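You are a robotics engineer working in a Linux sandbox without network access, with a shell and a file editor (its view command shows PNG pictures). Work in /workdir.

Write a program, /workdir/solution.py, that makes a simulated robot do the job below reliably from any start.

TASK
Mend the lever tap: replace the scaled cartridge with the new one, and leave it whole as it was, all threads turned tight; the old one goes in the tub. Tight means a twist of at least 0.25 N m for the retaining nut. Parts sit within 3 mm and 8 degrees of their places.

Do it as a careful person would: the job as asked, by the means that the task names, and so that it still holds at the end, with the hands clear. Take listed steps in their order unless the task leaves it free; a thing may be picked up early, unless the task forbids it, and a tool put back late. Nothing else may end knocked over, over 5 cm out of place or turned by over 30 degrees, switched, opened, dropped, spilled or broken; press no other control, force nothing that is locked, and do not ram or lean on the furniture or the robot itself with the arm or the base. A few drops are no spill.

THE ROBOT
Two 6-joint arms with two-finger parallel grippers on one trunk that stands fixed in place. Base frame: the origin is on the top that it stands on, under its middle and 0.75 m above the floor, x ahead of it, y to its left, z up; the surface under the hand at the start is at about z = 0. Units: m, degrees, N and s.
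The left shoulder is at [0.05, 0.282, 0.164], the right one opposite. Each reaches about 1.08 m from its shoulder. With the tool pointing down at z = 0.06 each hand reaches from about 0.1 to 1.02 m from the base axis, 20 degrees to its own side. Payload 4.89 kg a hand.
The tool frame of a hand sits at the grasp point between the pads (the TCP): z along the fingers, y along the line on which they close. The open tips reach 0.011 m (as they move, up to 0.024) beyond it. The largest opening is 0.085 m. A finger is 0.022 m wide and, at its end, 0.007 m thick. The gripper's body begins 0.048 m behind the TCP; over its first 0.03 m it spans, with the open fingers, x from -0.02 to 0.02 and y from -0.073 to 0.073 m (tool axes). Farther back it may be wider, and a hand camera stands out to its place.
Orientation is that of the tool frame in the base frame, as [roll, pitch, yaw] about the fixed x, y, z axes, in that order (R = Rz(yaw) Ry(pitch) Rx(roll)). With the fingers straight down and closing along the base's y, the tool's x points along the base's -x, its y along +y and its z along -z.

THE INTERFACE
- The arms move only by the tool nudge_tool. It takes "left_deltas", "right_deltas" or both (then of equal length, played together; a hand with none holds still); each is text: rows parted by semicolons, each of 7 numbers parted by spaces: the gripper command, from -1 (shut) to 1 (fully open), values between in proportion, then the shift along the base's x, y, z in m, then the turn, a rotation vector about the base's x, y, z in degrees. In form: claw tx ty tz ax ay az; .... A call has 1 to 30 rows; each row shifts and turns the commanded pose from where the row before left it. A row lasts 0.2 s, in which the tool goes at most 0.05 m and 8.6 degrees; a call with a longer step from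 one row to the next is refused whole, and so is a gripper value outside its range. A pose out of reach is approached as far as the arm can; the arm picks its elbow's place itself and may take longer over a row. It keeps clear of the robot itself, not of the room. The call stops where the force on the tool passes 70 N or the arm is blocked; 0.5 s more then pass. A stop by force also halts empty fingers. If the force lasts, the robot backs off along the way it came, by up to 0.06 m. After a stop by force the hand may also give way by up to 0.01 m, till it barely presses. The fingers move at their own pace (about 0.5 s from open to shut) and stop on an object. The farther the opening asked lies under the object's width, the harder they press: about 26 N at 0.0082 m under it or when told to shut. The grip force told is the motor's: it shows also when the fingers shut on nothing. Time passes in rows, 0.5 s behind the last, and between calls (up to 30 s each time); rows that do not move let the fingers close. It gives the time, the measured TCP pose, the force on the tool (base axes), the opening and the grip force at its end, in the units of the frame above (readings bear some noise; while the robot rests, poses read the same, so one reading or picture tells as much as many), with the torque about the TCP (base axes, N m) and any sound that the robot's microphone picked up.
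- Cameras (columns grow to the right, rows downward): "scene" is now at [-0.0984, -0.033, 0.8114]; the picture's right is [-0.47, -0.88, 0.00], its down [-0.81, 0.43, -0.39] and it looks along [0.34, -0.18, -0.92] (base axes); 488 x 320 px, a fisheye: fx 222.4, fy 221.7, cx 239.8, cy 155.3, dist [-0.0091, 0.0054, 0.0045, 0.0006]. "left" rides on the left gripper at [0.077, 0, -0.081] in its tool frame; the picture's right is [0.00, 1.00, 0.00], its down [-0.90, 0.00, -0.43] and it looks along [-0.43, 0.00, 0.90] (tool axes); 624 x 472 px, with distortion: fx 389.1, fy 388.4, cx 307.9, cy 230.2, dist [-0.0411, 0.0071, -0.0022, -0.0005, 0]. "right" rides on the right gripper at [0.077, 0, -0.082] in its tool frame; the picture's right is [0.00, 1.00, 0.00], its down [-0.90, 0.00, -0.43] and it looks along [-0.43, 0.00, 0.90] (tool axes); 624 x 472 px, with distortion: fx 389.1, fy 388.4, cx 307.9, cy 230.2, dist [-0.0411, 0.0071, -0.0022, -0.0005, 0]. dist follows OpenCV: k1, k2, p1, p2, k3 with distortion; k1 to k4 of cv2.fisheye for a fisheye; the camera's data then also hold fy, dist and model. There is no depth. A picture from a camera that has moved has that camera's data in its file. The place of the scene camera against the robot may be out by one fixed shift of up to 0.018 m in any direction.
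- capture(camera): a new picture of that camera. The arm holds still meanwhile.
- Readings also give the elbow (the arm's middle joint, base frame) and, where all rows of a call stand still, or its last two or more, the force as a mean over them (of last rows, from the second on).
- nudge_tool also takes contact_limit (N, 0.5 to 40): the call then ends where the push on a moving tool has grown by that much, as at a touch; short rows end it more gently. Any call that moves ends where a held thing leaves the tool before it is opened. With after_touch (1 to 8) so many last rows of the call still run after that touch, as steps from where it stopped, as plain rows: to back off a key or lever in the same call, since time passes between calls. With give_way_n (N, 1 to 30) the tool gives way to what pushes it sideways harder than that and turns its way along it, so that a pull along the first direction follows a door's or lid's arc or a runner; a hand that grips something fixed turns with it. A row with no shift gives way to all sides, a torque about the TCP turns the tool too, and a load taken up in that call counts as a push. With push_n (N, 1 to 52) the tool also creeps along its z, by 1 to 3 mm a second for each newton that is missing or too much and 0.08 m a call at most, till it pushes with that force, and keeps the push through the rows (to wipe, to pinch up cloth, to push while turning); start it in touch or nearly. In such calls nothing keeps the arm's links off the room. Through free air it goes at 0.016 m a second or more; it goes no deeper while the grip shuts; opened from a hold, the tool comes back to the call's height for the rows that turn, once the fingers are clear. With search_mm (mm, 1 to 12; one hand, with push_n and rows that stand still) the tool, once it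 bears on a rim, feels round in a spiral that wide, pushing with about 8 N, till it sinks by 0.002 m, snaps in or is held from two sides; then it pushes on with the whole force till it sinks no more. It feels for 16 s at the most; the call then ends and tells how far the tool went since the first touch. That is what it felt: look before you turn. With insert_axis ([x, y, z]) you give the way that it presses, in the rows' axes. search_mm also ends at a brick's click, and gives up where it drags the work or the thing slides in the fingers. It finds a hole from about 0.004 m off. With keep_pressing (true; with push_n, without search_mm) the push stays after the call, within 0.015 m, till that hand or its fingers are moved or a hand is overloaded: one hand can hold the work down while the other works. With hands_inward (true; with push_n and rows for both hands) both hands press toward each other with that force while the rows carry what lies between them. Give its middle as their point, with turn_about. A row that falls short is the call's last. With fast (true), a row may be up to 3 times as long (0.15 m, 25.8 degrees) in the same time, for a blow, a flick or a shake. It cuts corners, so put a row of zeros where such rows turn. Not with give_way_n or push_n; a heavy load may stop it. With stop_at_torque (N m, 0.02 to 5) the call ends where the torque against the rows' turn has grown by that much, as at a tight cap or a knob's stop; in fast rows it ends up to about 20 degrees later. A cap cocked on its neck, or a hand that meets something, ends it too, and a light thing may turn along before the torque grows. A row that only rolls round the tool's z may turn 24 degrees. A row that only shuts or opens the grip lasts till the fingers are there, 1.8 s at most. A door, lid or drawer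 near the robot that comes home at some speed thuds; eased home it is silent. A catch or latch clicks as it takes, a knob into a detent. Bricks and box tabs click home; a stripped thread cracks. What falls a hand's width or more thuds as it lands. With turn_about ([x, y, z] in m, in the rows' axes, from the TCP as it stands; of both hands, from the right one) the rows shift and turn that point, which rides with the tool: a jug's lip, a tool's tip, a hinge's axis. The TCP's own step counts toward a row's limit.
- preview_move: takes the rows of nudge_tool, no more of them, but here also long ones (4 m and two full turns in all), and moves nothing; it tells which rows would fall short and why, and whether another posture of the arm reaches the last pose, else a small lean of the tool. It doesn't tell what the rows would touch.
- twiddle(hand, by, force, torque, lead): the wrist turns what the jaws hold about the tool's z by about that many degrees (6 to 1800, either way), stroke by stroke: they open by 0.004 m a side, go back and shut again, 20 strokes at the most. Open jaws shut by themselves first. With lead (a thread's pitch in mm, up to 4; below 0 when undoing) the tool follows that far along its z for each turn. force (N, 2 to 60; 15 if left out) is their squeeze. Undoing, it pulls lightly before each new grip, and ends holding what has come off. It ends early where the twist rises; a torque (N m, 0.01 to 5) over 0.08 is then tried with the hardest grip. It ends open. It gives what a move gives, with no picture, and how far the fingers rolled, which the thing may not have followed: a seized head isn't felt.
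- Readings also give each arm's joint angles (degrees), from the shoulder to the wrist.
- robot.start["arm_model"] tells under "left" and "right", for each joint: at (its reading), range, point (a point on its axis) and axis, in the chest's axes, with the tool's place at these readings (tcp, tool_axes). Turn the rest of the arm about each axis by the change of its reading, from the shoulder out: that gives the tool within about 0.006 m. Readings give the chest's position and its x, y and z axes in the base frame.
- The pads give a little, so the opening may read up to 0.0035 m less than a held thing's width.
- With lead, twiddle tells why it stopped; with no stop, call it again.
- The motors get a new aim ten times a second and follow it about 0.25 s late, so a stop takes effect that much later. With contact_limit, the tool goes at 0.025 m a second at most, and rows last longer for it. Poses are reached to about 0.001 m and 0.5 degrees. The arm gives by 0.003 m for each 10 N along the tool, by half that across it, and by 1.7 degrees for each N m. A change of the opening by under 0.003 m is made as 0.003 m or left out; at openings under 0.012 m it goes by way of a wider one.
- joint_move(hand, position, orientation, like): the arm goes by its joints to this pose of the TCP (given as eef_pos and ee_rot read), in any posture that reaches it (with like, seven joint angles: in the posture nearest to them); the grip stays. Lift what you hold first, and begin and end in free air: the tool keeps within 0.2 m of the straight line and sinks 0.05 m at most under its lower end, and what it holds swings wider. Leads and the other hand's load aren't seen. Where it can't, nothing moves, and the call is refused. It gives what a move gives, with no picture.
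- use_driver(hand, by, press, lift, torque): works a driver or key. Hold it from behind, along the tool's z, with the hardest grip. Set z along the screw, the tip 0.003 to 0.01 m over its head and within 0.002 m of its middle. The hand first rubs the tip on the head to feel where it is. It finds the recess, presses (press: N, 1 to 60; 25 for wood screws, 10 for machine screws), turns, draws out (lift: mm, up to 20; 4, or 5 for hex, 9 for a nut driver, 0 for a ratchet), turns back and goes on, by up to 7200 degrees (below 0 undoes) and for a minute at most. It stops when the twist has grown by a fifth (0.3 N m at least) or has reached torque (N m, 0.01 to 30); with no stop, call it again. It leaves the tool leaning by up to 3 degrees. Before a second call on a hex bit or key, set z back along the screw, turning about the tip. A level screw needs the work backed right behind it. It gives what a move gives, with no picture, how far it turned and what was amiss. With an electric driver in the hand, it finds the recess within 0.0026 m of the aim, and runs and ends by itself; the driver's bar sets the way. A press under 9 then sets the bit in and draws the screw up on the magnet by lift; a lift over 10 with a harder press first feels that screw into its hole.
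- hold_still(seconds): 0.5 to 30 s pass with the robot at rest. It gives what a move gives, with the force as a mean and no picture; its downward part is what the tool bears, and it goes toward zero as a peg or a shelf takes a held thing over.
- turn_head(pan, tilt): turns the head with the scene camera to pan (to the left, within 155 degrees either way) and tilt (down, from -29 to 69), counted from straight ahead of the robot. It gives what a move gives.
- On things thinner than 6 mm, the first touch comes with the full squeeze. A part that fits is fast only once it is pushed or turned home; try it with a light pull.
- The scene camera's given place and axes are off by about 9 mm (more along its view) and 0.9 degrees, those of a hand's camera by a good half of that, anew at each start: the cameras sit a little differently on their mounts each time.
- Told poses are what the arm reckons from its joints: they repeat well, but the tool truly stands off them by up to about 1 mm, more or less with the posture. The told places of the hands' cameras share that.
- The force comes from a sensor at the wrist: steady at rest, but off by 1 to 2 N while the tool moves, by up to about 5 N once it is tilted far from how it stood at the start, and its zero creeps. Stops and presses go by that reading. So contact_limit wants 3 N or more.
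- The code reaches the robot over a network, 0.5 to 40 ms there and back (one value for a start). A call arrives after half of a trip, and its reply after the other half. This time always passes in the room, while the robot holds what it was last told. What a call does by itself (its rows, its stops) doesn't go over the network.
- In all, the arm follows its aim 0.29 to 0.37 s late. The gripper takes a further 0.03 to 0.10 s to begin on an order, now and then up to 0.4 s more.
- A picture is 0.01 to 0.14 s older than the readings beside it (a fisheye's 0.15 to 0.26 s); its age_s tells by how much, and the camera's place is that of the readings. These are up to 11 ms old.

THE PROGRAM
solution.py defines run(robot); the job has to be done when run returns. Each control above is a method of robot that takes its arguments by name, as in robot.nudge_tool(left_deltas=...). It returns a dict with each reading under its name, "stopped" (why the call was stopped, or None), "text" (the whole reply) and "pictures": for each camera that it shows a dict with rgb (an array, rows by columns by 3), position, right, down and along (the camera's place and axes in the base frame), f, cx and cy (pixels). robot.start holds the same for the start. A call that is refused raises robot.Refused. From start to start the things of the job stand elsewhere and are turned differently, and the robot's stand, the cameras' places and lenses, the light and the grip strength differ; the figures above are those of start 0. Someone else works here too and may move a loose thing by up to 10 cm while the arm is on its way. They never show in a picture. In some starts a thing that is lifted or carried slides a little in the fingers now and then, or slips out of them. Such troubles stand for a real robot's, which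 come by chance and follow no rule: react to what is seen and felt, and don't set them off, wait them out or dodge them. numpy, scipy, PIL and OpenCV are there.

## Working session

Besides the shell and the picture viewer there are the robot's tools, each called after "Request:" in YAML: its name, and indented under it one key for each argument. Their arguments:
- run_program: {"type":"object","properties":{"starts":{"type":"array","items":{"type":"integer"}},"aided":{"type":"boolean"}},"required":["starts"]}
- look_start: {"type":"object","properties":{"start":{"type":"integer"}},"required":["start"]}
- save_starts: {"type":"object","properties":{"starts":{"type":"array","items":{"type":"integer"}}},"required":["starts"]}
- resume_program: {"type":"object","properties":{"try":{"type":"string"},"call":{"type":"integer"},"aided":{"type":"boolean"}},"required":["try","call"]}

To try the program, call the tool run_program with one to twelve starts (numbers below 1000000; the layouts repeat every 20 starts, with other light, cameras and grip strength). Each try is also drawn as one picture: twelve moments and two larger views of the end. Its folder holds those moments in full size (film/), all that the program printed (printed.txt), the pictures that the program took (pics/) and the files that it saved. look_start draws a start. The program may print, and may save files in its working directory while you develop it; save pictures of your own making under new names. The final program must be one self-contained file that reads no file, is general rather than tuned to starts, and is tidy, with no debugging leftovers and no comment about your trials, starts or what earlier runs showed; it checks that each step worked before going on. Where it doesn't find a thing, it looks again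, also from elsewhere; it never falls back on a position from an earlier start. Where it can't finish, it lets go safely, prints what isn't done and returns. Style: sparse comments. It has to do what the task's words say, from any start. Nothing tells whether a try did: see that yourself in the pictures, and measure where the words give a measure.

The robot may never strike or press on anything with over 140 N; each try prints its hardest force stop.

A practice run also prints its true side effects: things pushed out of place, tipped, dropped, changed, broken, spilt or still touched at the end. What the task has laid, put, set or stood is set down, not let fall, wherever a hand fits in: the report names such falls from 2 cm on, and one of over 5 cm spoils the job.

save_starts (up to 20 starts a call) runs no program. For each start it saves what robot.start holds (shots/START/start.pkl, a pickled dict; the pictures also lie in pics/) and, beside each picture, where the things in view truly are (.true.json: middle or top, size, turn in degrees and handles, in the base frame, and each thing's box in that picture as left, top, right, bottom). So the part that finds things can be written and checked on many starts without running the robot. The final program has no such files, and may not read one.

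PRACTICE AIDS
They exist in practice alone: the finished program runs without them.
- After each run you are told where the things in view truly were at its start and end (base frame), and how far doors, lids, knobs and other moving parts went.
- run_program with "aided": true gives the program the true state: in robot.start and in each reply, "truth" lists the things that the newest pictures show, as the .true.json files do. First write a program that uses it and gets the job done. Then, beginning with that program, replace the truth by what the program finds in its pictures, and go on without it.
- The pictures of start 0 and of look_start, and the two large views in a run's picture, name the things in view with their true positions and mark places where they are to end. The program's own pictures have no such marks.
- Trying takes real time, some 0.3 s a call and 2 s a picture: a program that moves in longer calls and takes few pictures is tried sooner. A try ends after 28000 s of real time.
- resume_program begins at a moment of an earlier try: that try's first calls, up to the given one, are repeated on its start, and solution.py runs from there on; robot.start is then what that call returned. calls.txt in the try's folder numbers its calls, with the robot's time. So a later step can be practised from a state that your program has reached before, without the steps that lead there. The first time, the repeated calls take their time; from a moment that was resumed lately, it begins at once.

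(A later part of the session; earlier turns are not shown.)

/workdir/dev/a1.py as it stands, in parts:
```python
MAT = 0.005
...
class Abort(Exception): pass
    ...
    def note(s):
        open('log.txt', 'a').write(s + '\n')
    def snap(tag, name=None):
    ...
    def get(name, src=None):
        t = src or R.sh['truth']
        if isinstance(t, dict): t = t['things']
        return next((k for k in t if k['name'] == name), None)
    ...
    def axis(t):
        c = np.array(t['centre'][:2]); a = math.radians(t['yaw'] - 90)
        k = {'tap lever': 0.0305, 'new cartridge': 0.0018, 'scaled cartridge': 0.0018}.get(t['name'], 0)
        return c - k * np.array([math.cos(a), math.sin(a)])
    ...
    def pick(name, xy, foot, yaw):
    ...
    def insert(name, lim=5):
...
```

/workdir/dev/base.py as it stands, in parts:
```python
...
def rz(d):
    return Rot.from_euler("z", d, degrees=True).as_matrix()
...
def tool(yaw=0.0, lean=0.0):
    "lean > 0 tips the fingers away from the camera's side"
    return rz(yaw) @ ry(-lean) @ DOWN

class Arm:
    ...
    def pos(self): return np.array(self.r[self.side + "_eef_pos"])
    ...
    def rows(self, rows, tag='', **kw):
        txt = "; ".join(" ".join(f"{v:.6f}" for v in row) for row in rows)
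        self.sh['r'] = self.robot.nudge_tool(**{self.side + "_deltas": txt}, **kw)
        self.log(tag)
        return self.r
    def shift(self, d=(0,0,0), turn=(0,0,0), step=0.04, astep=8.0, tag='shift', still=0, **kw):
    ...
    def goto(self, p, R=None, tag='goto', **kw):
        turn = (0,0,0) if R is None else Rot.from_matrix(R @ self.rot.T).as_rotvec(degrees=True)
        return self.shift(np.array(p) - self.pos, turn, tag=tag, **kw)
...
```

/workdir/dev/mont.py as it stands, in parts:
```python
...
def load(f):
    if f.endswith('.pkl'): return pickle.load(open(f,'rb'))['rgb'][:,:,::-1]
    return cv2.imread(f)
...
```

```bash
cd /workdir; ls; cat mk.sh; cat dev/base.py; cat dev/a1.py
```

```text
dev
mk.sh
pics
runs
shots
solution.py
start0
v
#!/bin/bash
cat /workdir/dev/base.py /workdir/dev/$1.py > /workdir/solution.py
import math, json, pickle, time
T0 = time.time()
import cv2
import numpy as np
from scipy.spatial.transform import Rotation as Rot

DOWN = np.diag([-1.0, 1.0, -1.0])

def rz(d):
    return Rot.from_euler("z", d, degrees=True).as_matrix()
def ry(d):
    return Rot.from_euler("y", d, degrees=True).as_matrix()
def rx(d):
    return Rot.from_euler("x", d, degrees=True).as_matrix()

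def tool(yaw=0.0, lean=0.0):
    "lean > 0 tips the fingers away from the camera's side"
    return rz(yaw) @ ry(-lean) @ DOWN

class Arm:
    def __init__(self, robot, side, shared):
        self.robot, self.side, self.sh = robot, side, shared
        self.claw = 1.0 if self.gap > 0.08 else -1.0
    @property
    def r(self): return self.sh['r']
    @property
    def pos(self): return np.array(self.r[self.side + "_eef_pos"])
    @property
    def rot(self): return Rot.from_euler("xyz", self.r[self.side + "_ee_rot"], degrees=True).as_matrix()
    @property
    def yaw(self):
        m = self.rot @ DOWN
        return math.degrees(math.atan2(m[1,0], m[0,0]))
    @property
    def gap(self): return self.r[self.side + "_finger_gap"]
    @property
    def force(self): return np.array(self.r[self.side + "_wrist_force"])
    @property
    def torque(self): return np.array(self.r[self.side + "_ft_torque"])
    def log(self, tag):
        r = self.r; s = self.side
        extra = [l for l in r['text'].split('\n') if not l.startswith(('left_', 'right_', 'chest', 'head', 't:', 'left joints', 'right joints', 'truth', 'stops so far'))]
        f = lambda v, k=1, d=1: ' '.join(f'{x*k:.{d}f}' for x in v)
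        z = self.rot[:, 2]
        with open('log.txt', 'a') as o:
            o.write(f"{s[0]} {tag} w={time.time()-T0:.0f} t={r['t']} p={f(r[s+'_eef_pos'],1000)} yaw={self.yaw:.1f} z={f(z[:2],57.3)} F={f(r[s+'_wrist_force'])} T={f(r[s+'_ft_torque'],1,2)} gap={r[s+'_finger_gap']*1000:.1f} gf={r[s+'_finger_force']} {[(e[:400] if not e.startswith('stopped in row') else 'STOP ' + e[30:62]) for e in extra] or chr(32)}\n")
    def truth(self, names=('cartridge','shroud','lever','nut','washer','ring','tub')):
        with open('log.txt', 'a') as o:
            t = self.sh.get('truth') or []
            if isinstance(t, dict): t = t.get('things', t)
            for k in t:
                if any(n in k['name'] for n in names) and 'board' not in k['name']:
                    o.write('   ' + json.dumps({a: b for a, b in k.items() if a != 'box'}).replace('"','') + '\n')
    def rows(self, rows, tag='', **kw):
        txt = "; ".join(" ".join(f"{v:.6f}" for v in row) for row in rows)
        self.sh['r'] = self.robot.nudge_tool(**{self.side + "_deltas": txt}, **kw)
        self.log(tag)
        return self.r
    def shift(self, d=(0,0,0), turn=(0,0,0), step=0.04, astep=8.0, tag='shift', still=0, **kw):
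        d = np.array(d, float); turn = np.array(turn, float)
        n = max(1, math.ceil(np.linalg.norm(d) / step - 1e-9), math.ceil(np.linalg.norm(turn) / astep - 1e-9))
        row = [self.claw, *(d / n), *(turn / n)]
        rows = [row] * n + [[self.claw, 0,0,0,0,0,0]] * still
        while rows:
            r = self.rows(rows[:30], tag, **kw)
            rows = rows[30:]
            if r['stopped']: break
        return r
    def goto(self, p, R=None, tag='goto', **kw):
        turn = (0,0,0) if R is None else Rot.from_matrix(R @ self.rot.T).as_rotvec(degrees=True)
        return self.shift(np.array(p) - self.pos, turn, tag=tag, **kw)
    def grip(self, gap, tag='grip'):
        self.claw = float(np.clip(gap / 0.085 * 2 - 1, -1, 1))
        return self.rows([[self.claw,0,0,0,0,0,0]], tag)
    def call(self, name, **kw):
        self.sh['r'] = getattr(self.robot, name)(**kw)
        self.log(name)
        return self.r
    def snap(self, name=None, cam=None):
        cam = cam or self.side
        r = self.robot.capture(camera=cam)
        p = r['pictures'][cam]
        self.sh['truth'] = r.get('truth')
        if name:
            pickle.dump(dict(p, tcp=self.pos, rot=self.rot, truth=r.get('truth')), open(name + '.pkl', 'wb'))
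        return p
    def look(self, target, yaw, elev, dist, name=None):
        "camera looks at target along heading yaw, elev degrees below the level"
        R = tool(yaw, 64.5 - elev)
        along = R @ np.array([-0.43, 0, 0.903])
        p = np.array(target) - dist * along - R @ np.array([0.077, 0, -0.081])
        self.goto(p, R, tag='look')
        return self.snap(name)

def arms(robot):
    sh = {'r': robot.start}
    return Arm(robot, 'left', sh), Arm(robot, 'right', sh)
MAT = 0.005
PARTS = {  # seat z, tcp over foot, width, park offset
    'tap lever': (0.109, 0.0255, 0.046, (0.11, -0.25)),
    'shroud': (0.079, 0.0230, 0.057, (0.11, -0.15)),
    'retaining nut': (0.082, 0.0235, 0.050, (0.045, -0.195)),
    'thrust ring': (0.097, 0.0238, 0.039, (0.045, -0.11)),
    'scaled cartridge': (0.053, 0.0775, 0.010, None),
    'new cartridge': (0.053, 0.0775, 0.010, None),
}
class Abort(Exception): pass
def run(robot):
    try: go(robot)
    except Abort as e: print('ABORT', e)
def go(robot):
    L, R = arms(robot)
    n = [0]
    def note(s):
        open('log.txt', 'a').write(s + '\n')
    def snap(tag, name=None):
        n[0] += 1
        R.snap(f"{n[0]:03d}_{tag}".replace(' ', ''))
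        if name:
            t = get(name)
            if t:
                note(f"   # {tag}: rel={np.round((np.array(t['centre']) - R.pos) * 1000, 1)} {t['centre']} yaw={t['yaw']} tilt={t['tilt']}")
                if t['tilt'] > 8: raise Abort(tag)
                if tag.split()[0] in ('lifted', 'carried', 'above') and abs(t['foot_top_z'][0] + PARTS[name][1] - R.pos[2]) > 0.018: raise Abort(tag)
            return t
    def get(name, src=None):
        t = src or R.sh['truth']
        if isinstance(t, dict): t = t['things']
        return next((k for k in t if k['name'] == name), None)
    def fine(p, rot):
        R.goto(p, rot)
        for i in range(2):
            if np.linalg.norm(R.pos - p) < 0.0004: break
            R.goto(p, rot)
    def axis(t):
        c = np.array(t['centre'][:2]); a = math.radians(t['yaw'] - 90)
        k = {'tap lever': 0.0305, 'new cartridge': 0.0018, 'scaled cartridge': 0.0018}.get(t['name'], 0)
        return c - k * np.array([math.cos(a), math.sin(a)])
    def P(xy, z): return np.array([xy[0], xy[1], z])
    st = robot.start['truth']
    tap = axis(get('shroud', st)); tub = np.array(get('scrap tray', st)['top'][:2]); car = get('new cartridge', st)
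    L.shift([0, 0, 0.45 - L.pos[2]])
    L.goto([0.33, 0.42, 0.47], tool(0))
    R.shift([0, 0, max(0, 0.36 - R.pos[2])])
    R.goto(P(tap + [0.02, 0], 0.33), tool(0, -15)); snap('over')
    for yaw, z, dx, dy in [(0, .26, 0, 0), (-110, .26, 0, 0), (-110, .175, 0, 0), (0, .175, 0, 0), (90, .175, 0, 0), (180, .175, 0, 0), (180, .26, 0, 0), (90, .26, 0, 0), (0, .21, 0.04, 0.06)]:
        if abs(yaw - R.yaw) % 360 > 100: R.shift(turn=[0, 0, ((yaw - R.yaw + 180) % 360 - 180)], astep=23)
        R.goto(P(tap + [dx, dy], z), tool(yaw)); snap('cal')
    def pick(name, xy, foot, yaw):
        _, h, w, _ = PARTS[name]
        R.goto(P(xy, max(R.pos[2], foot + h + 0.045)), tool(yaw))
        R.grip(max(w + 0.02, 0.05))
        R.goto(P(xy, foot + h + 0.045), tool(yaw))
        t = snap('hover ' + name, name)
        if foot < 0.02 and t:
            xy = axis(t)
            if name in ('tap lever', 'new cartridge'): yaw = (t['yaw'] + 90 + 130) % 360 - 130
            R.shift(turn=[0, 0, yaw - ((R.yaw + 130) % 360 - 130)], astep=23)
            R.goto(P(xy, foot + h + 0.045), tool(yaw)); snap('hover2 ' + name)
        fine(P(xy, foot + h), tool(yaw))
        R.grip(w + 0.005)
        R.grip(0)
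        snap('grip ' + name, name)
        if foot > 0.02 and name in ('tap lever', 'shroud'): R.shift([0, 0, 0.006], step=0.0007, tag='pull')
    def lift(name):
        _, h, w, _ = PARTS[name]
        R.shift([0, 0, 0.135 + h - R.pos[2]], step=0.01, tag='lift')
        snap('lifted ' + name, name)
        if name == 'tap lever' and get('shroud')['centre'][2] > 0.097: raise Abort('shroud came')
    def down(name, xy, foot=MAT):
        _, h, w, _ = PARTS[name]
        R.goto(P(xy, R.pos[2]))
        R.goto(P(xy, foot + h + 0.025))
        snap('carried ' + name, name)
        R.shift([0, 0, -0.03], contact_limit=4, step=0.002, tag='set')
        R.grip(max(w + 0.02, 0.05))
        R.shift([0, 0, 0.045])
        snap('set ' + name, name)
        R.goto(P(xy, 0.17))
    for name in ['tap lever', 'shroud']:
        pick(name, tap, PARTS[name][0], 0); lift(name); down(name, tap + PARTS[name][3])
    name = 'retaining nut'
    R.goto(P(tap, 0.15), tool(0)); snap('hover ' + name, name)
    z = 0.1055
    def roll(a, dz=0, **kw):
        k = math.ceil(abs(a) / 23)
        try:
            return R.shift([0, 0, dz], turn=[0, 0, a], astep=23, tag='roll', still=2, **kw)
        except robot.Refused as e:
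            note(str(e))
            return R.shift([0, 0, dz], turn=[0, 0, a], astep=8, tag='roll', still=2, **kw)
    R.shift(turn=[0, 0, -120], astep=23)
    for k in range(6):
        fine(P(tap, z), tool(-120))
        R.grip(0.055)
        R.grip(0)
        R.shift([0, 0, 0.001])
        roll(300, 0.0015 * 300 / 360, stop_at_torque=0.6)
        z += 0.0015 * 300 / 360
        z1 = R.pos[2]
        if k >= 4:
            R.shift([0, 0, 0.003], still=2, tag='pull')
            if R.pos[2] - z1 > 0.002: break
            R.shift([0, 0, -0.003])
        R.shift([0, 0, -0.001])
        R.grip(0.064)
        R.shift(turn=[0, 0, -300], astep=23)
    snap('free', name)
    lift(name)
    R.shift(turn=[0, 0, -180], astep=23)
    down(name, tap + PARTS[name][3])
    name = 'thrust ring'
    pick(name, tap, PARTS[name][0], 0); lift(name); down(name, tap + PARTS[name][3])
    name = 'scaled cartridge'
    pick(name, tap, PARTS[name][0], 0)
    R.shift([0, 0, 0.053], step=0.01, tag='lift'); snap('lifted ' + name, name)
    down(name, tub, 0.009)
    R.goto(P(tap, 0.17), tool(0)); snap('empty')
    R.goto(P(tap + [0.04, 0], 0.17), tool(0)); snap('empty')
    def insert(name, lim=5):
        seat, h, w, _ = PARTS[name]
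        top = 0.101 if 'cart' in name else 0.135
        R.shift([0, 0, top + h - R.pos[2]], step=0.02, tag='lift'); snap('lifted ' + name, name)
        R.shift(turn=[0, 0, -((R.yaw + 130) % 360 - 130)], astep=23)
        fine(P(tap, top + h), tool(0)); snap('above ' + name, name)
        R.shift([0, 0, seat - top - 0.003], contact_limit=lim, step=0.002, tag='insert')
        t = snap('inserted ' + name, name)
        if t['foot_top_z'][0] > seat + 0.0075: raise Abort('stuck ' + name)
    def leave(name):
        R.grip(max(PARTS[name][2] + 0.02, 0.05)); R.shift([0, 0, 0.045]); snap('left ' + name, name)
    name = 'new cartridge'
    pick(name, axis(car), MAT, 0); insert(name)
    R.shift([0, 0, -0.003], still=2, tag='push'); leave(name)
    name = 'thrust ring'
    pick(name, tap + PARTS[name][3], MAT, 0); insert(name); leave(name)
    name = 'retaining nut'
    R.goto(P(tap, 0.17))
    pick(name, tap + PARTS[name][3], MAT, 0); insert(name)
    R.shift([0, 0, -0.001], still=2, tag='push')
    roll(180)
    for k in range(7):
        z0 = R.pos[2]
        r = roll(-300, -0.0015 * 300 / 360, stop_at_torque=0.2)
        snap('screwed', name)
        if r['stopped']: break
        R.grip(0.064)
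        R.shift(turn=[0, 0, 300], astep=23)
        R.grip(0)
    for k in range(12):
        if R.torque[2] > 0.42: break
        roll(-2)
    snap('tight', name)
    leave(name)
    R.shift(turn=[0, 0, -((R.yaw + 130) % 360 - 130)], astep=23)
    for name in ['shroud', 'tap lever']:
        R.goto(P(tap, 0.17))
        pick(name, tap + PARTS[name][3], MAT, 0); insert(name)
        for k in range(8):
            R.shift([0, 0, -0.001], still=2, tag='push')
            if R.force[2] > 18: break
        snap('pushed', name)
        leave(name)
    R.shift([0, 0, 0.1]); snap('end')
```

```bash
cd /workdir; cat dev/lg.sh; cat dev/mont.py; ls runs; ls runs/013_start3; tail -n 12 runs/013_start3/log.txt | cut -c1-400; nproc; free -g
```

```text
#!/bin/bash
grep -v "^. goto\|^r shift.*gf=[0-9.]* *$\|^r grip.*gf=0" $1/log.txt | sed 's/ z=[-0-9. ]*F=/ F=/' | cut -c1-${2:-140}
import sys,pickle,cv2,numpy as np
def load(f):
    if f.endswith('.pkl'): return pickle.load(open(f,'rb'))['rgb'][:,:,::-1]
    return cv2.imread(f)
import argparse
a=argparse.ArgumentParser(); a.add_argument('files',nargs='+'); a.add_argument('-c',type=int,default=3); a.add_argument('-s',type=float,default=1); a.add_argument('-o',default='/workdir/v/a.png'); a.add_argument('--crop',type=int,nargs=4); a.add_argument('--noflip',action='store_true'); a.add_argument('-g',type=float,default=1.0)
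a=a.parse_args()
ims=[]
for f in a.files:
    i=load(f)
    if a.crop: i=i[a.crop[1]:a.crop[3],a.crop[0]:a.crop[2]]
    if not a.noflip: i=i[::-1,::-1]
    i=np.ascontiguousarray(i)
    if a.g!=1: i=(255*(i/255.)**a.g).astype(np.uint8)
    i=cv2.resize(i,None,fx=a.s,fy=a.s,interpolation=cv2.INTER_CUBIC if a.s>1 else cv2.INTER_AREA)
    cv2.putText(i,'/'.join(f.split('/')[-2:])[-34:],(2,12),0,0.42,(0,255,255),1)
    ims.append(i)
h=max(i.shape[0] for i in ims); w=max(i.shape[1] for i in ims)
ims=[cv2.copyMakeBorder(i,0,h-i.shape[0],0,w-i.shape[1],0) for i in ims]
while len(ims)%a.c: ims.append(ims[0]*0)
cv2.imwrite(a.o,np.vstack([np.hstack(ims[k:k+a.c]) for k in range(0,len(ims),a.c)]))
002_start0
003_start0
004_start0
005_start0
006_start0
007_start0
008_start0
009_start0
010_start0
011_start1
012_start1
012_start2
012_start3
012_start5
013_start1
013_start3
001_over.pkl
002_cal.pkl
003_cal.pkl
004_cal.pkl
005_cal.pkl
006_cal.pkl
007_cal.pkl
008_cal.pkl
009_cal.pkl
010_cal.pkl
011_hovertaplever.pkl
012_griptaplever.pkl
013_liftedtaplever.pkl
014_carriedtaplever.pkl
015_settaplever.pkl
016_hovershroud.pkl
017_gripshroud.pkl
018_liftedshroud.pkl
019_carriedshroud.pkl
020_setshroud.pkl
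021_hoverretainingnut.pkl
022_free.pkl
023_liftedretainingnut.pkl
024_carriedretainingnut.pkl
025_setretainingnut.pkl
026_hoverthrustring.pkl
027_gripthrustring.pkl
028_liftedthrustring.pkl
029_carriedthrustring.pkl
030_setthrustring.pkl
031_hoverscaledcartridge.pkl
032_gripscaledcartridge.pkl
033_liftedscaledcartridge.pkl
034_carriedscaledcartridge.pkl
035_setscaledcartridge.pkl
036_empty.pkl
037_empty.pkl
038_hovernewcartridge.pkl
039_hover2newcartridge.pkl
040_gripnewcartridge.pkl
041_liftednewcartridge.pkl
calls.txt
film
film.png
log.txt
pics
printed.txt
solution.py
r goto w=490 t=216.4 p=149.4 144.1 168.8 yaw=0.1 z=0.3 0.1 F=0.4 0.1 -0.9 T=-0.01 0.04 0.01 gap=50.0 gf=0.0 ['right hand out of reach, approached as far as the arm can: row 1 (row 1: the arm would meet the other arm; short by 0.021 m and 0.0 degrees)']
   # hover new cartridge: rel=[  -5.4   10.9 -127.8] [0.144, 0.155, 0.041] yaw=145.0 tilt=0
r shift w=493 t=217.7 p=149.5 144.2 168.8 yaw=-43.3 z=0.4 -0.2 F=0.4 0.5 -0.6 T=-0.06 0.06 0.01 gap=50.0 gf=0.1 ['right hand out of reach, approached as far as the arm can: row 3 (row 3: the arm would meet the other arm; short by 0.0 m and 19.0 degrees)']
r goto w=495 t=218.6 p=149.5 144.2 168.9 yaw=-43.3 z=0.4 -0.2 F=0.6 0.5 -0.7 T=-0.06 0.08 0.01 gap=50.0 gf=0.1 ['right hand out of reach, approached as far as the arm can: row 1 (row 1: the arm would meet the other arm; short by 0.004 m and 7.0 degrees)']
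r goto w=498 t=219.4 p=149.5 144.2 168.8 yaw=-43.3 z=0.4 -0.2 F=0.4 0.2 -0.9 T=-0.02 0.04 0.01 gap=50.0 gf=0.1 ['right hand out of reach, approached as far as the arm can: row 1 (row 1: the arm would meet the other arm; short by 0.008 m and 7.0 degrees)']
r goto w=500 t=220.3 p=149.5 144.2 168.8 yaw=-43.3 z=0.4 -0.2 F=0.5 0.5 -0.9 T=-0.06 0.08 0.01 gap=50.0 gf=0.2 ['right hand out of reach, approached as far as the arm can: row 1 (row 1: the arm would meet the other arm; short by 0.008 m and 7.0 degrees)']
r goto w=502 t=221.2 p=149.5 144.2 168.9 yaw=-43.3 z=0.4 -0.2 F=0.5 0.2 -0.6 T=-0.03 0.07 0.01 gap=50.0 gf=0.0 ['right hand out of reach, approached as far as the arm can: row 1 (row 1: the arm would meet the other arm; short by 0.008 m and 7.0 degrees)']
r grip w=503 t=222.2 p=149.5 144.2 168.9 yaw=-43.3 z=0.4 -0.2 F=0.3 0.4 -0.8 T=-0.05 0.05 0.01 gap=14.7 gf=0.1  
r grip w=505 t=223.3 p=149.5 144.2 168.9 yaw=-43.3 z=0.4 -0.2 F=0.3 0.8 -0.8 T=-0.10 0.04 0.01 gap=0.0 gf=29.3  
   # grip new cartridge: rel=[  -5.5   10.8 -127.9] [0.144, 0.155, 0.041] yaw=145.0 tilt=0
r lift w=508 t=224.2 p=149.4 144.2 171.8 yaw=-43.3 z=0.3 -0.1 F=0.3 0.5 -0.7 T=-0.06 0.03 0.02 gap=0.0 gf=29.0 ['right hand out of reach, approached as far as the arm can: row 1 (row 1: the arm would meet the other arm; short by 0.007 m and 0.0 degrees)']
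   # lifted new cartridge: rel=[  -5.4   10.8 -130.8] [0.144, 0.155, 0.041] yaw=145.0 tilt=0
2
               total        used        free      shared  buff/cache   available
Mem:               3           0           3           0           0           3
Swap:              0           0           0
```

```bash
cd /workdir; tail -n 16 runs/013_start1/log.txt | cut -c1-330; grep -c . runs/013_start1/log.txt; python3 dev/mont.py runs/013_start1/039*.pkl runs/013_start1/040*.pkl runs/013_start1/041*.pkl -c 3 -s 0.8; python3 - <<'E'
import pickle,json
s=pickle.load(open('shots/0/start.pkl','rb'))
print(json.dumps(s['arm_model'])[:2500])
E
```

```text
r goto w=475 t=210.8 p=259.6 20.2 169.3 yaw=0.2 z=-0.1 -0.2 F=0.4 -1.1 -0.2 T=0.13 0.04 -0.03 gap=50.1 gf=0.1  
r goto w=477 t=211.9 p=300.4 20.2 170.2 yaw=-0.3 z=-0.1 -0.1 F=0.2 -0.4 -0.3 T=0.06 0.04 -0.03 gap=50.1 gf=0.1  
r goto w=480 t=213.6 p=201.8 164.4 170.2 yaw=0.2 z=0.0 -0.3 F=0.4 -0.6 -0.7 T=0.09 0.08 0.00 gap=50.1 gf=0.0  
r grip w=482 t=214.5 p=201.8 164.3 170.2 yaw=0.2 z=-0.1 -0.1 F=0.7 -0.6 -1.0 T=0.07 0.10 -0.01 gap=50.1 gf=0.0  
r goto w=484 t=215.6 p=202.2 164.8 127.5 yaw=0.2 z=0.4 0.1 F=0.4 -0.5 -0.3 T=0.09 0.09 0.00 gap=50.1 gf=0.1  
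   # hover new cartridge: rel=[ -2.2   0.2 -86.5] [0.2, 0.165, 0.041] yaw=-102.0 tilt=0
r shift w=486 t=216.5 p=202.2 164.8 127.4 yaw=-12.1 z=0.4 0.0 F=0.2 -0.4 -0.3 T=0.06 0.05 -0.02 gap=50.1 gf=0.1  
r goto w=487 t=217.4 p=201.2 164.3 127.3 yaw=-12.2 z=-0.3 0.3 F=0.8 -0.5 0.0 T=0.08 0.13 -0.03 gap=50.1 gf=0.0  
r goto w=491 t=218.5 p=202.1 164.7 82.8 yaw=-12.2 z=-0.0 -0.2 F=0.6 -0.8 -0.7 T=0.11 0.08 -0.01 gap=50.1 gf=0.0  
r goto w=493 t=219.4 p=202.1 164.7 82.9 yaw=-11.8 z=0.3 0.0 F=0.6 -0.7 -0.5 T=0.11 0.10 -0.01 gap=50.1 gf=0.1  
r goto w=494 t=220.3 p=201.4 164.4 81.4 yaw=-11.8 z=-0.5 0.2 F=0.6 -0.2 -0.2 T=0.06 0.11 -0.02 gap=50.1 gf=0.0  
r grip w=496 t=221.4 p=201.4 164.5 81.4 yaw=-11.8 z=-0.3 -0.3 F=1.2 -0.8 -0.3 T=0.13 0.17 -0.02 gap=14.7 gf=0.0  
r grip w=498 t=222.5 p=201.4 164.5 81.3 yaw=-11.8 z=-0.5 0.2 F=0.5 -0.6 -0.3 T=0.06 0.13 -0.01 gap=9.9 gf=38.6  
   # grip new cartridge: rel=[ -1.4   0.5 -40.3] [0.2, 0.165, 0.041] yaw=-102.0 tilt=0
r lift w=503 t=224.0 p=201.4 164.3 172.6 yaw=-11.8 z=-0.4 0.3 F=0.6 -0.2 -1.4 T=0.02 0.12 -0.02 gap=0.0 gf=31.3 ['STOP  the held thing left the tool; t']
   # lifted new cartridge: rel=[  -1.4    0.7 -131.6] [0.2, 0.165, 0.041] yaw=-99.0 tilt=0
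170
{"left": {"at": [4.35, -18.92, 0.0, 98.91, 80.01, 90.01, 4.34], "range": [[-170.0, 170.0], [-95.0, 112.0], [0.0, 0.0], [2.0, 164.0], [-66.0, 273.0], [-170.0, 170.0], [-175.0, 175.0]], "point": [[0.06, 0.42, 0.0], [0.0495, 0.2824, 0.0], [0.0495, 0.2824, 0.0], [-0.0779, 0.4235, 0.4021], [0.307, 0.3942, 0.4702], [0.2974, 0.2676, 0.4702], [0.3971, 0.26, 0.3703]], "axis": [[0.0, 0.0, -1.0], [0.0758, 0.9971, 0.0], [0.0, 0.0, 0.0], [0.0758, 0.9971, 0.0], [-0.0758, -0.9971, 0.0], [0.9971, -0.0758, 0.0003], [-0.0003, -0.0001, 1.0]], "slides": [false, false, false, false, false, false, false], "tcp": [0.3971, 0.26, 0.2282], "tool_axes": [[-1.0, 0.0001, -0.0003], [0.0001, 1.0, 0.0001], [0.0003, 0.0001, -1.0]]}, "right": {"at": [17.65, -4.76, 0.0, 83.82, 79.19, 89.98, 17.6], "range": [[-170.0, 170.0], [-95.0, 112.0], [0.0, 0.0], [2.0, 164.0], [-66.0, 273.0], [-170.0, 170.0], [-175.0, 175.0]], "point": [[0.06, -0.42, 0.0], [0.0182, -0.2885, 0.0], [0.0182, -0.2885, 0.0], [0.0243, -0.424, 0.4236], [0.391, -0.3073, 0.498], [0.3525, -0.1863, 0.498], [0.448, -0.1559, 0.3982]], "axis": [[0.0, 0.0, 1.0], [-0.3032, 0.9529, 0.0], [0.0, 0.0, 0.0], [-0.3032, 0.9529, 0.0], [0.3032, -0.9529, 0.0], [-0.9529, -0.3032, -0.0023], [0.0021, 0.0011, -1.0]], "slides": [false, false, false, false, false, false, false], "tcp": [0.4483, -0.1557, 0.2562], "tool_axes": [[-1.0, -0.0009, -0.0021], [-0.0009, 1.0, 0.0011], [0.0021, 0.0011, -1.0]]}}
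```

View /workdir/v/a.png

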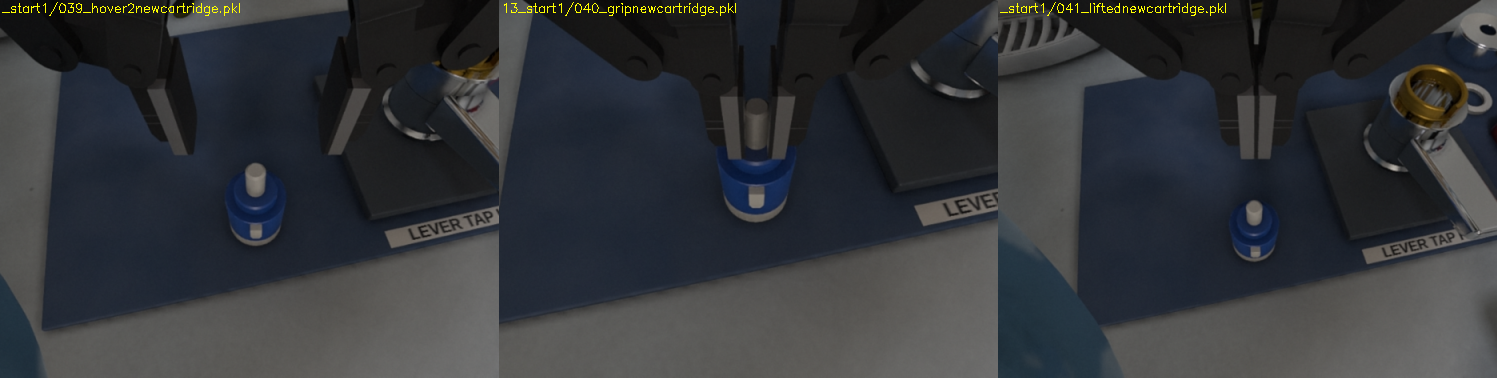

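View /workdir/runs/013_start3/film.png

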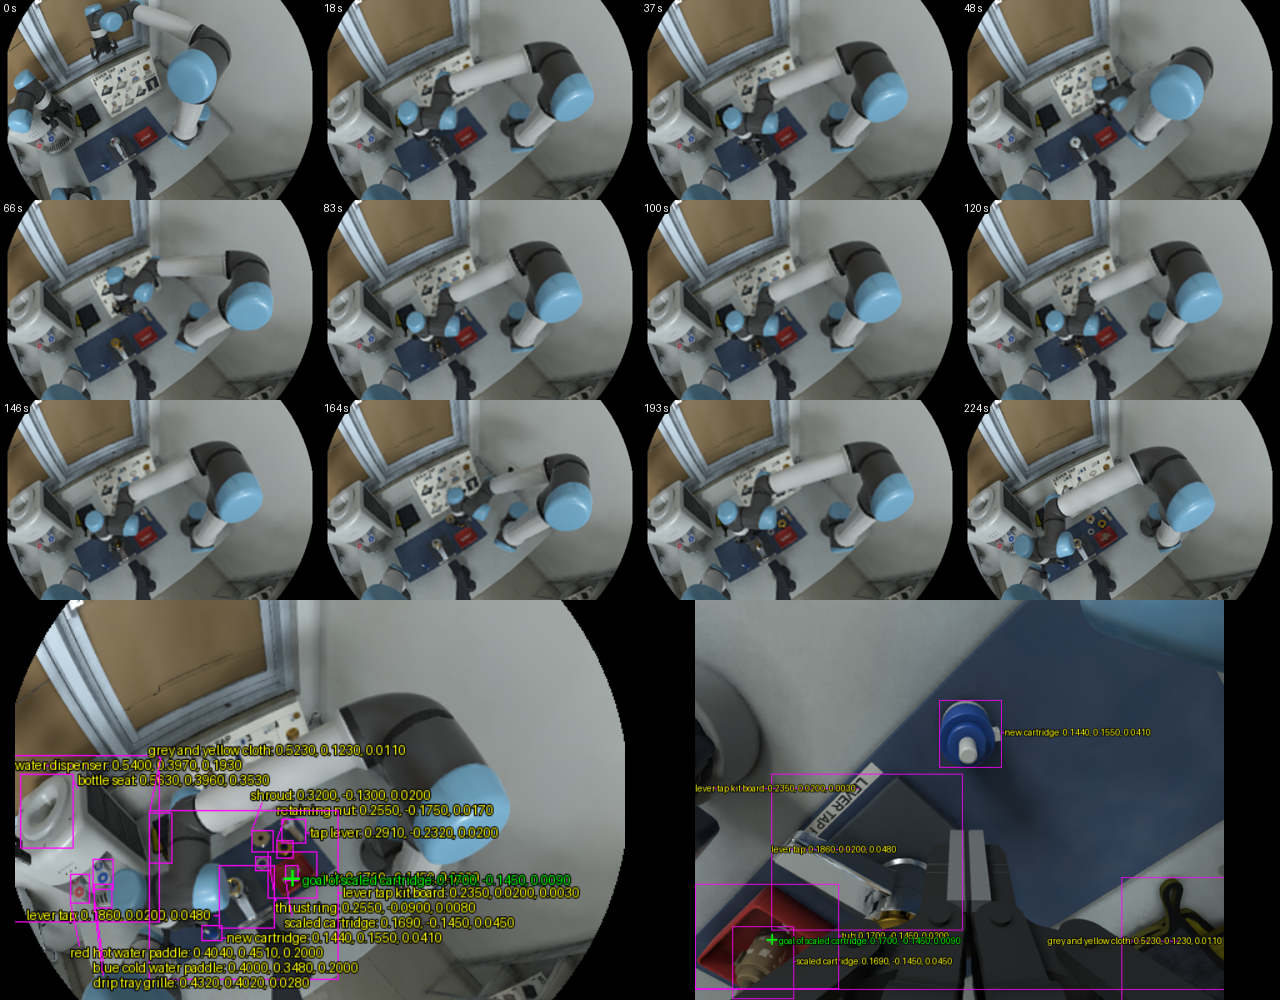

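```bash
cd /workdir; python3 - <<'E'
import pickle,json,glob
for i in range(20):
    s=pickle.load(open(f'shots/{i}/start.pkl','rb'))
    T={}
    for f in glob.glob(f'shots/{i}/**/*.true.json',recursive=True):
        for t in json.load(open(f))['things']: T[t['name']]=t
    g=lambda n:(T[n].get('centre') or T[n].get('top')) if n in T else None
    others=[n for n in T if n not in('shroud','new cartridge','water dispenser','tap lever','lever tap','lever tap kit board','scrap tray')]
    print(i,g('shroud')[:2],g('new cartridge')[:2],T['new cartridge']['yaw'],g('water dispenser'),s['head pan, tilt'],s['left_eef_pos'],[round(a) for a in s['left_joint angles']][:1])
print(others)
E
```

```text
0 [0.26, 0.02] [0.212, 0.178] -21.0 [0.59, 0.397, 0.193] [-28.2, 67.1] [0.3972, 0.2601, 0.3921] [4]
1 [0.26, 0.02] [0.2, 0.165] -102.0 [0.59, 0.397, 0.193] [25.1, 68.8] [0.4181, 0.2252, 0.3957] [9]
2 [0.26, 0.02] [0.216, 0.147] 96.0 [0.59, 0.397, 0.193] [12.0, 47.5] [0.518, 0.2157, 0.4098] [8]
3 [0.21, 0.02] [0.144, 0.155] 145.0 [0.54, 0.397, 0.193] [-36.2, 54.8] [0.3482, 0.1721, 0.3278] [20]
4 [0.26, 0.02] [0.177, 0.197] -1.0 [0.59, 0.397, 0.193] [9.8, 49.1] [0.5051, 0.2427, 0.4043] [6]
5 [0.26, 0.12] [0.17, 0.249] -173.0 [0.59, 0.497, 0.193] [-26.2, 68.8] [0.4908, 0.5494, 0.4198] [-34]
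6 [0.21, 0.02] [0.136, 0.17] 124.0 [0.54, 0.397, 0.193] [10.3, 51.9] [0.3373, 0.193, 0.3391] [17]
7 [0.21, 0.02] [0.134, 0.159] 81.0 [0.54, 0.397, 0.193] [6.6, 66.7] [0.4084, 0.2426, 0.4084] [7]
8 [0.26, 0.02] [0.262, 0.184] -46.0 [0.59, 0.397, 0.193] [-28.0, 68.8] [0.415, 0.2298, 0.3158] [9]
9 [0.26, 0.02] [0.278, 0.13] 142.0 [0.59, 0.397, 0.193] [12.5, 68.8] [0.4832, 0.2856, 0.3999] [0]
10 [0.26, 0.02] [0.194, 0.156] -77.0 [0.59, 0.397, 0.193] [10.2, 58.5] [0.4913, 0.2709, 0.405] [2]
11 [0.26, -0.03] [0.258, 0.123] -17.0 [0.59, 0.347, 0.193] [-34.5, 55.5] [0.4534, 0.1399, 0.4228] [19]
12 [0.26, 0.02] [0.206, 0.126] 174.0 [0.59, 0.397, 0.193] [-46.0, 60.5] [0.4999, 0.2534, 0.4065] [4]
13 [0.26, 0.02] [0.273, 0.16] -109.0 [0.59, 0.397, 0.193] [37.7, 47.8] [0.5224, 0.2049, 0.4059] [10]
14 [0.26, 0.02] [0.259, 0.132] -73.0 [0.59, 0.397, 0.193] [6.5, 68.8] [0.4267, 0.2082, 0.3407] [12]
15 [0.26, 0.02] [0.187, 0.159] -177.0 [0.59, 0.397, 0.193] [20.2, 58.5] [0.4411, 0.1753, 0.3412] [15]
16 [0.21, 0.02] [0.182, 0.15] 108.0 [0.54, 0.397, 0.193] [4.0, 59.5] [0.4958, 0.2634, 0.4088] [3]
17 [0.21, 0.07] [0.192, 0.248] -42.0 [0.54, 0.447, 0.193] [31.4, 52.2] [0.3471, 0.3241, 0.3748] [-8]
18 [0.26, 0.02] [0.215, 0.134] 143.0 [0.59, 0.397, 0.193] [-16.0, 45.3] [0.4343, 0.1923, 0.3812] [14]
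19 [0.21, 0.02] [0.189, 0.14] -17.0 [0.54, 0.397, 0.193] [11.3, 54.3] [0.5208, 0.2093, 0.4085] [9]
['bottle seat', 'blue cold water paddle', 'leaflet', 'red hot water paddle', 'grey and yellow cloth', 'drip tray grille', 'drip tray']
```

```bash
cd /workdir; python3 - <<'E'
import pickle,cv2,numpy as np
ims=[]
for i in [1,4,7,10,13,16]:
    s=pickle.load(open(f'shots/{i}/start.pkl','rb'))
    ims.append(s['pictures']['scene']['rgb'][:,:,::-1])
cv2.imwrite('v/a.png',np.vstack([np.hstack(ims[:3]),np.hstack(ims[3:])]))
E
```

```text
(no output)
```

View /workdir/v/a.png

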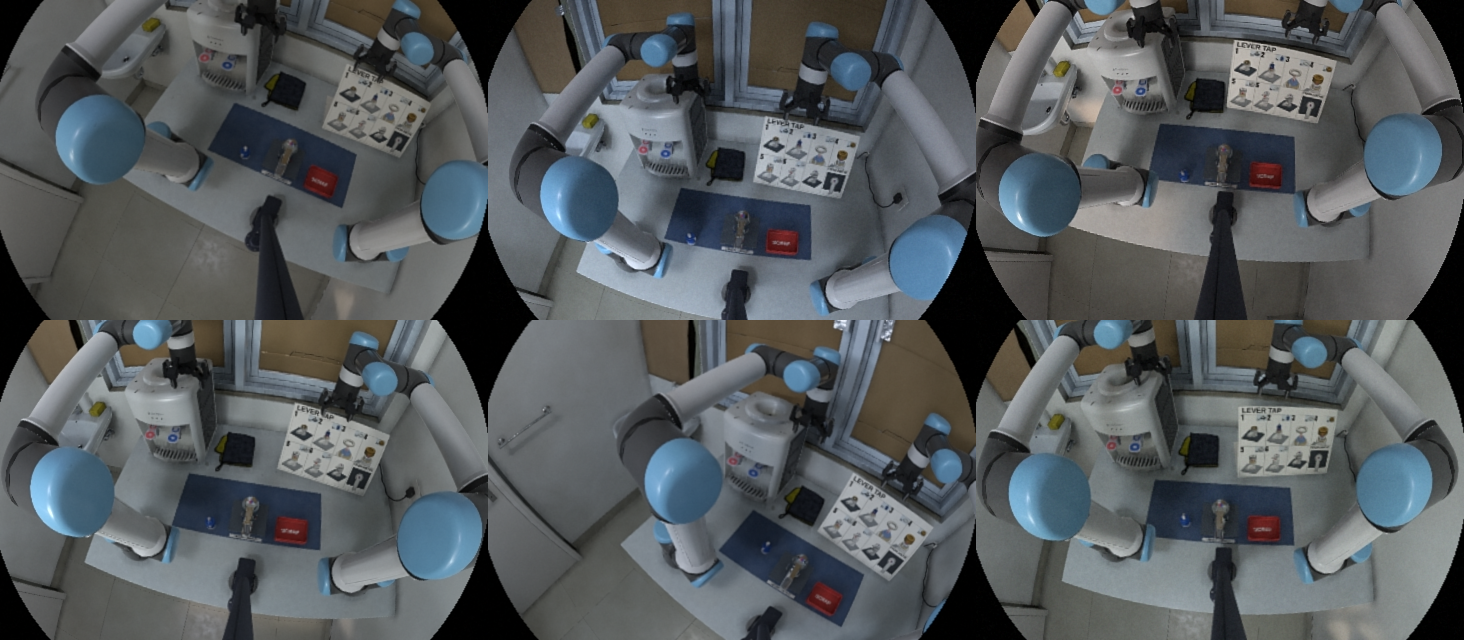

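```bash
cd /workdir; python3 - <<'E'
s=open('dev/a1.py').read()
s=s.replace("(0.11, -0.25))","(0.115, -0.245))").replace("(0.11, -0.15))","(0.115, -0.135))").replace("(0.045, -0.195))","(0.10, 0.115))").replace("(0.045, -0.11))","(0.05, -0.105))")
s=s.replace("""    L.shift([0, 0, 0.45 - L.pos[2]])
    L.goto([0.33, 0.42, 0.47], tool(0))
""","""    base = np.array([0.06, 0.42, 0])
    L.shift([0, 0, 0.47 - L.pos[2]])
    a = -L.r['left_joint angles'][0]
    L.goto(base + rz(a) @ [0.38, -0.134, 0.62], tool(a))
    k = math.ceil((130 - a) / 6.5)
    pts = [base + rz(a + (130 - a) * i / k) @ [0.38, -0.134, 0.62] for i in range(k + 1)]
    L.rows([[1, *(pts[i + 1] - pts[i]), 0, 0, (130 - a) / k] for i in range(k)], 'swing')
    note(str(L.r['left_joint angles']))
    robot.turn_head(pan=90, tilt=35); L.snap('room1', 'scene')
    robot.turn_head(pan=140, tilt=35); L.snap('room2', 'scene')
    robot.turn_head(pan=0, tilt=66); L.snap('room3', 'scene')
""")
s=s.replace("""    name = 'new cartridge'
    pick(name, axis(car), MAT, 0); insert(name)
""","""    name = 'new cartridge'
    for k in range(3):
        pick(name, axis(car), MAT, 0)
        r = R.shift([0, 0, 0.01], step=0.003, tag='lift')
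        if not r['stopped']: r = R.shift([0, 0, 0.08], step=0.01, tag='lift')
        if R.gap > 0.008: break
    insert(name)
""")
s=s.replace("R.shift([0, 0, top + h - R.pos[2]], step=0.02, tag='lift')","R.shift([0, 0, top + h - R.pos[2]], step=0.012, tag='lift')")
s=s.replace("""        if foot < 0.02 and t:""","""        if foot < 0.02 and t:
            note('joints ' + str(R.r['right_joint angles']))""")
open('dev/a2.py','w').write(s)
E
./mk.sh a2
```

```text
(no output)
```

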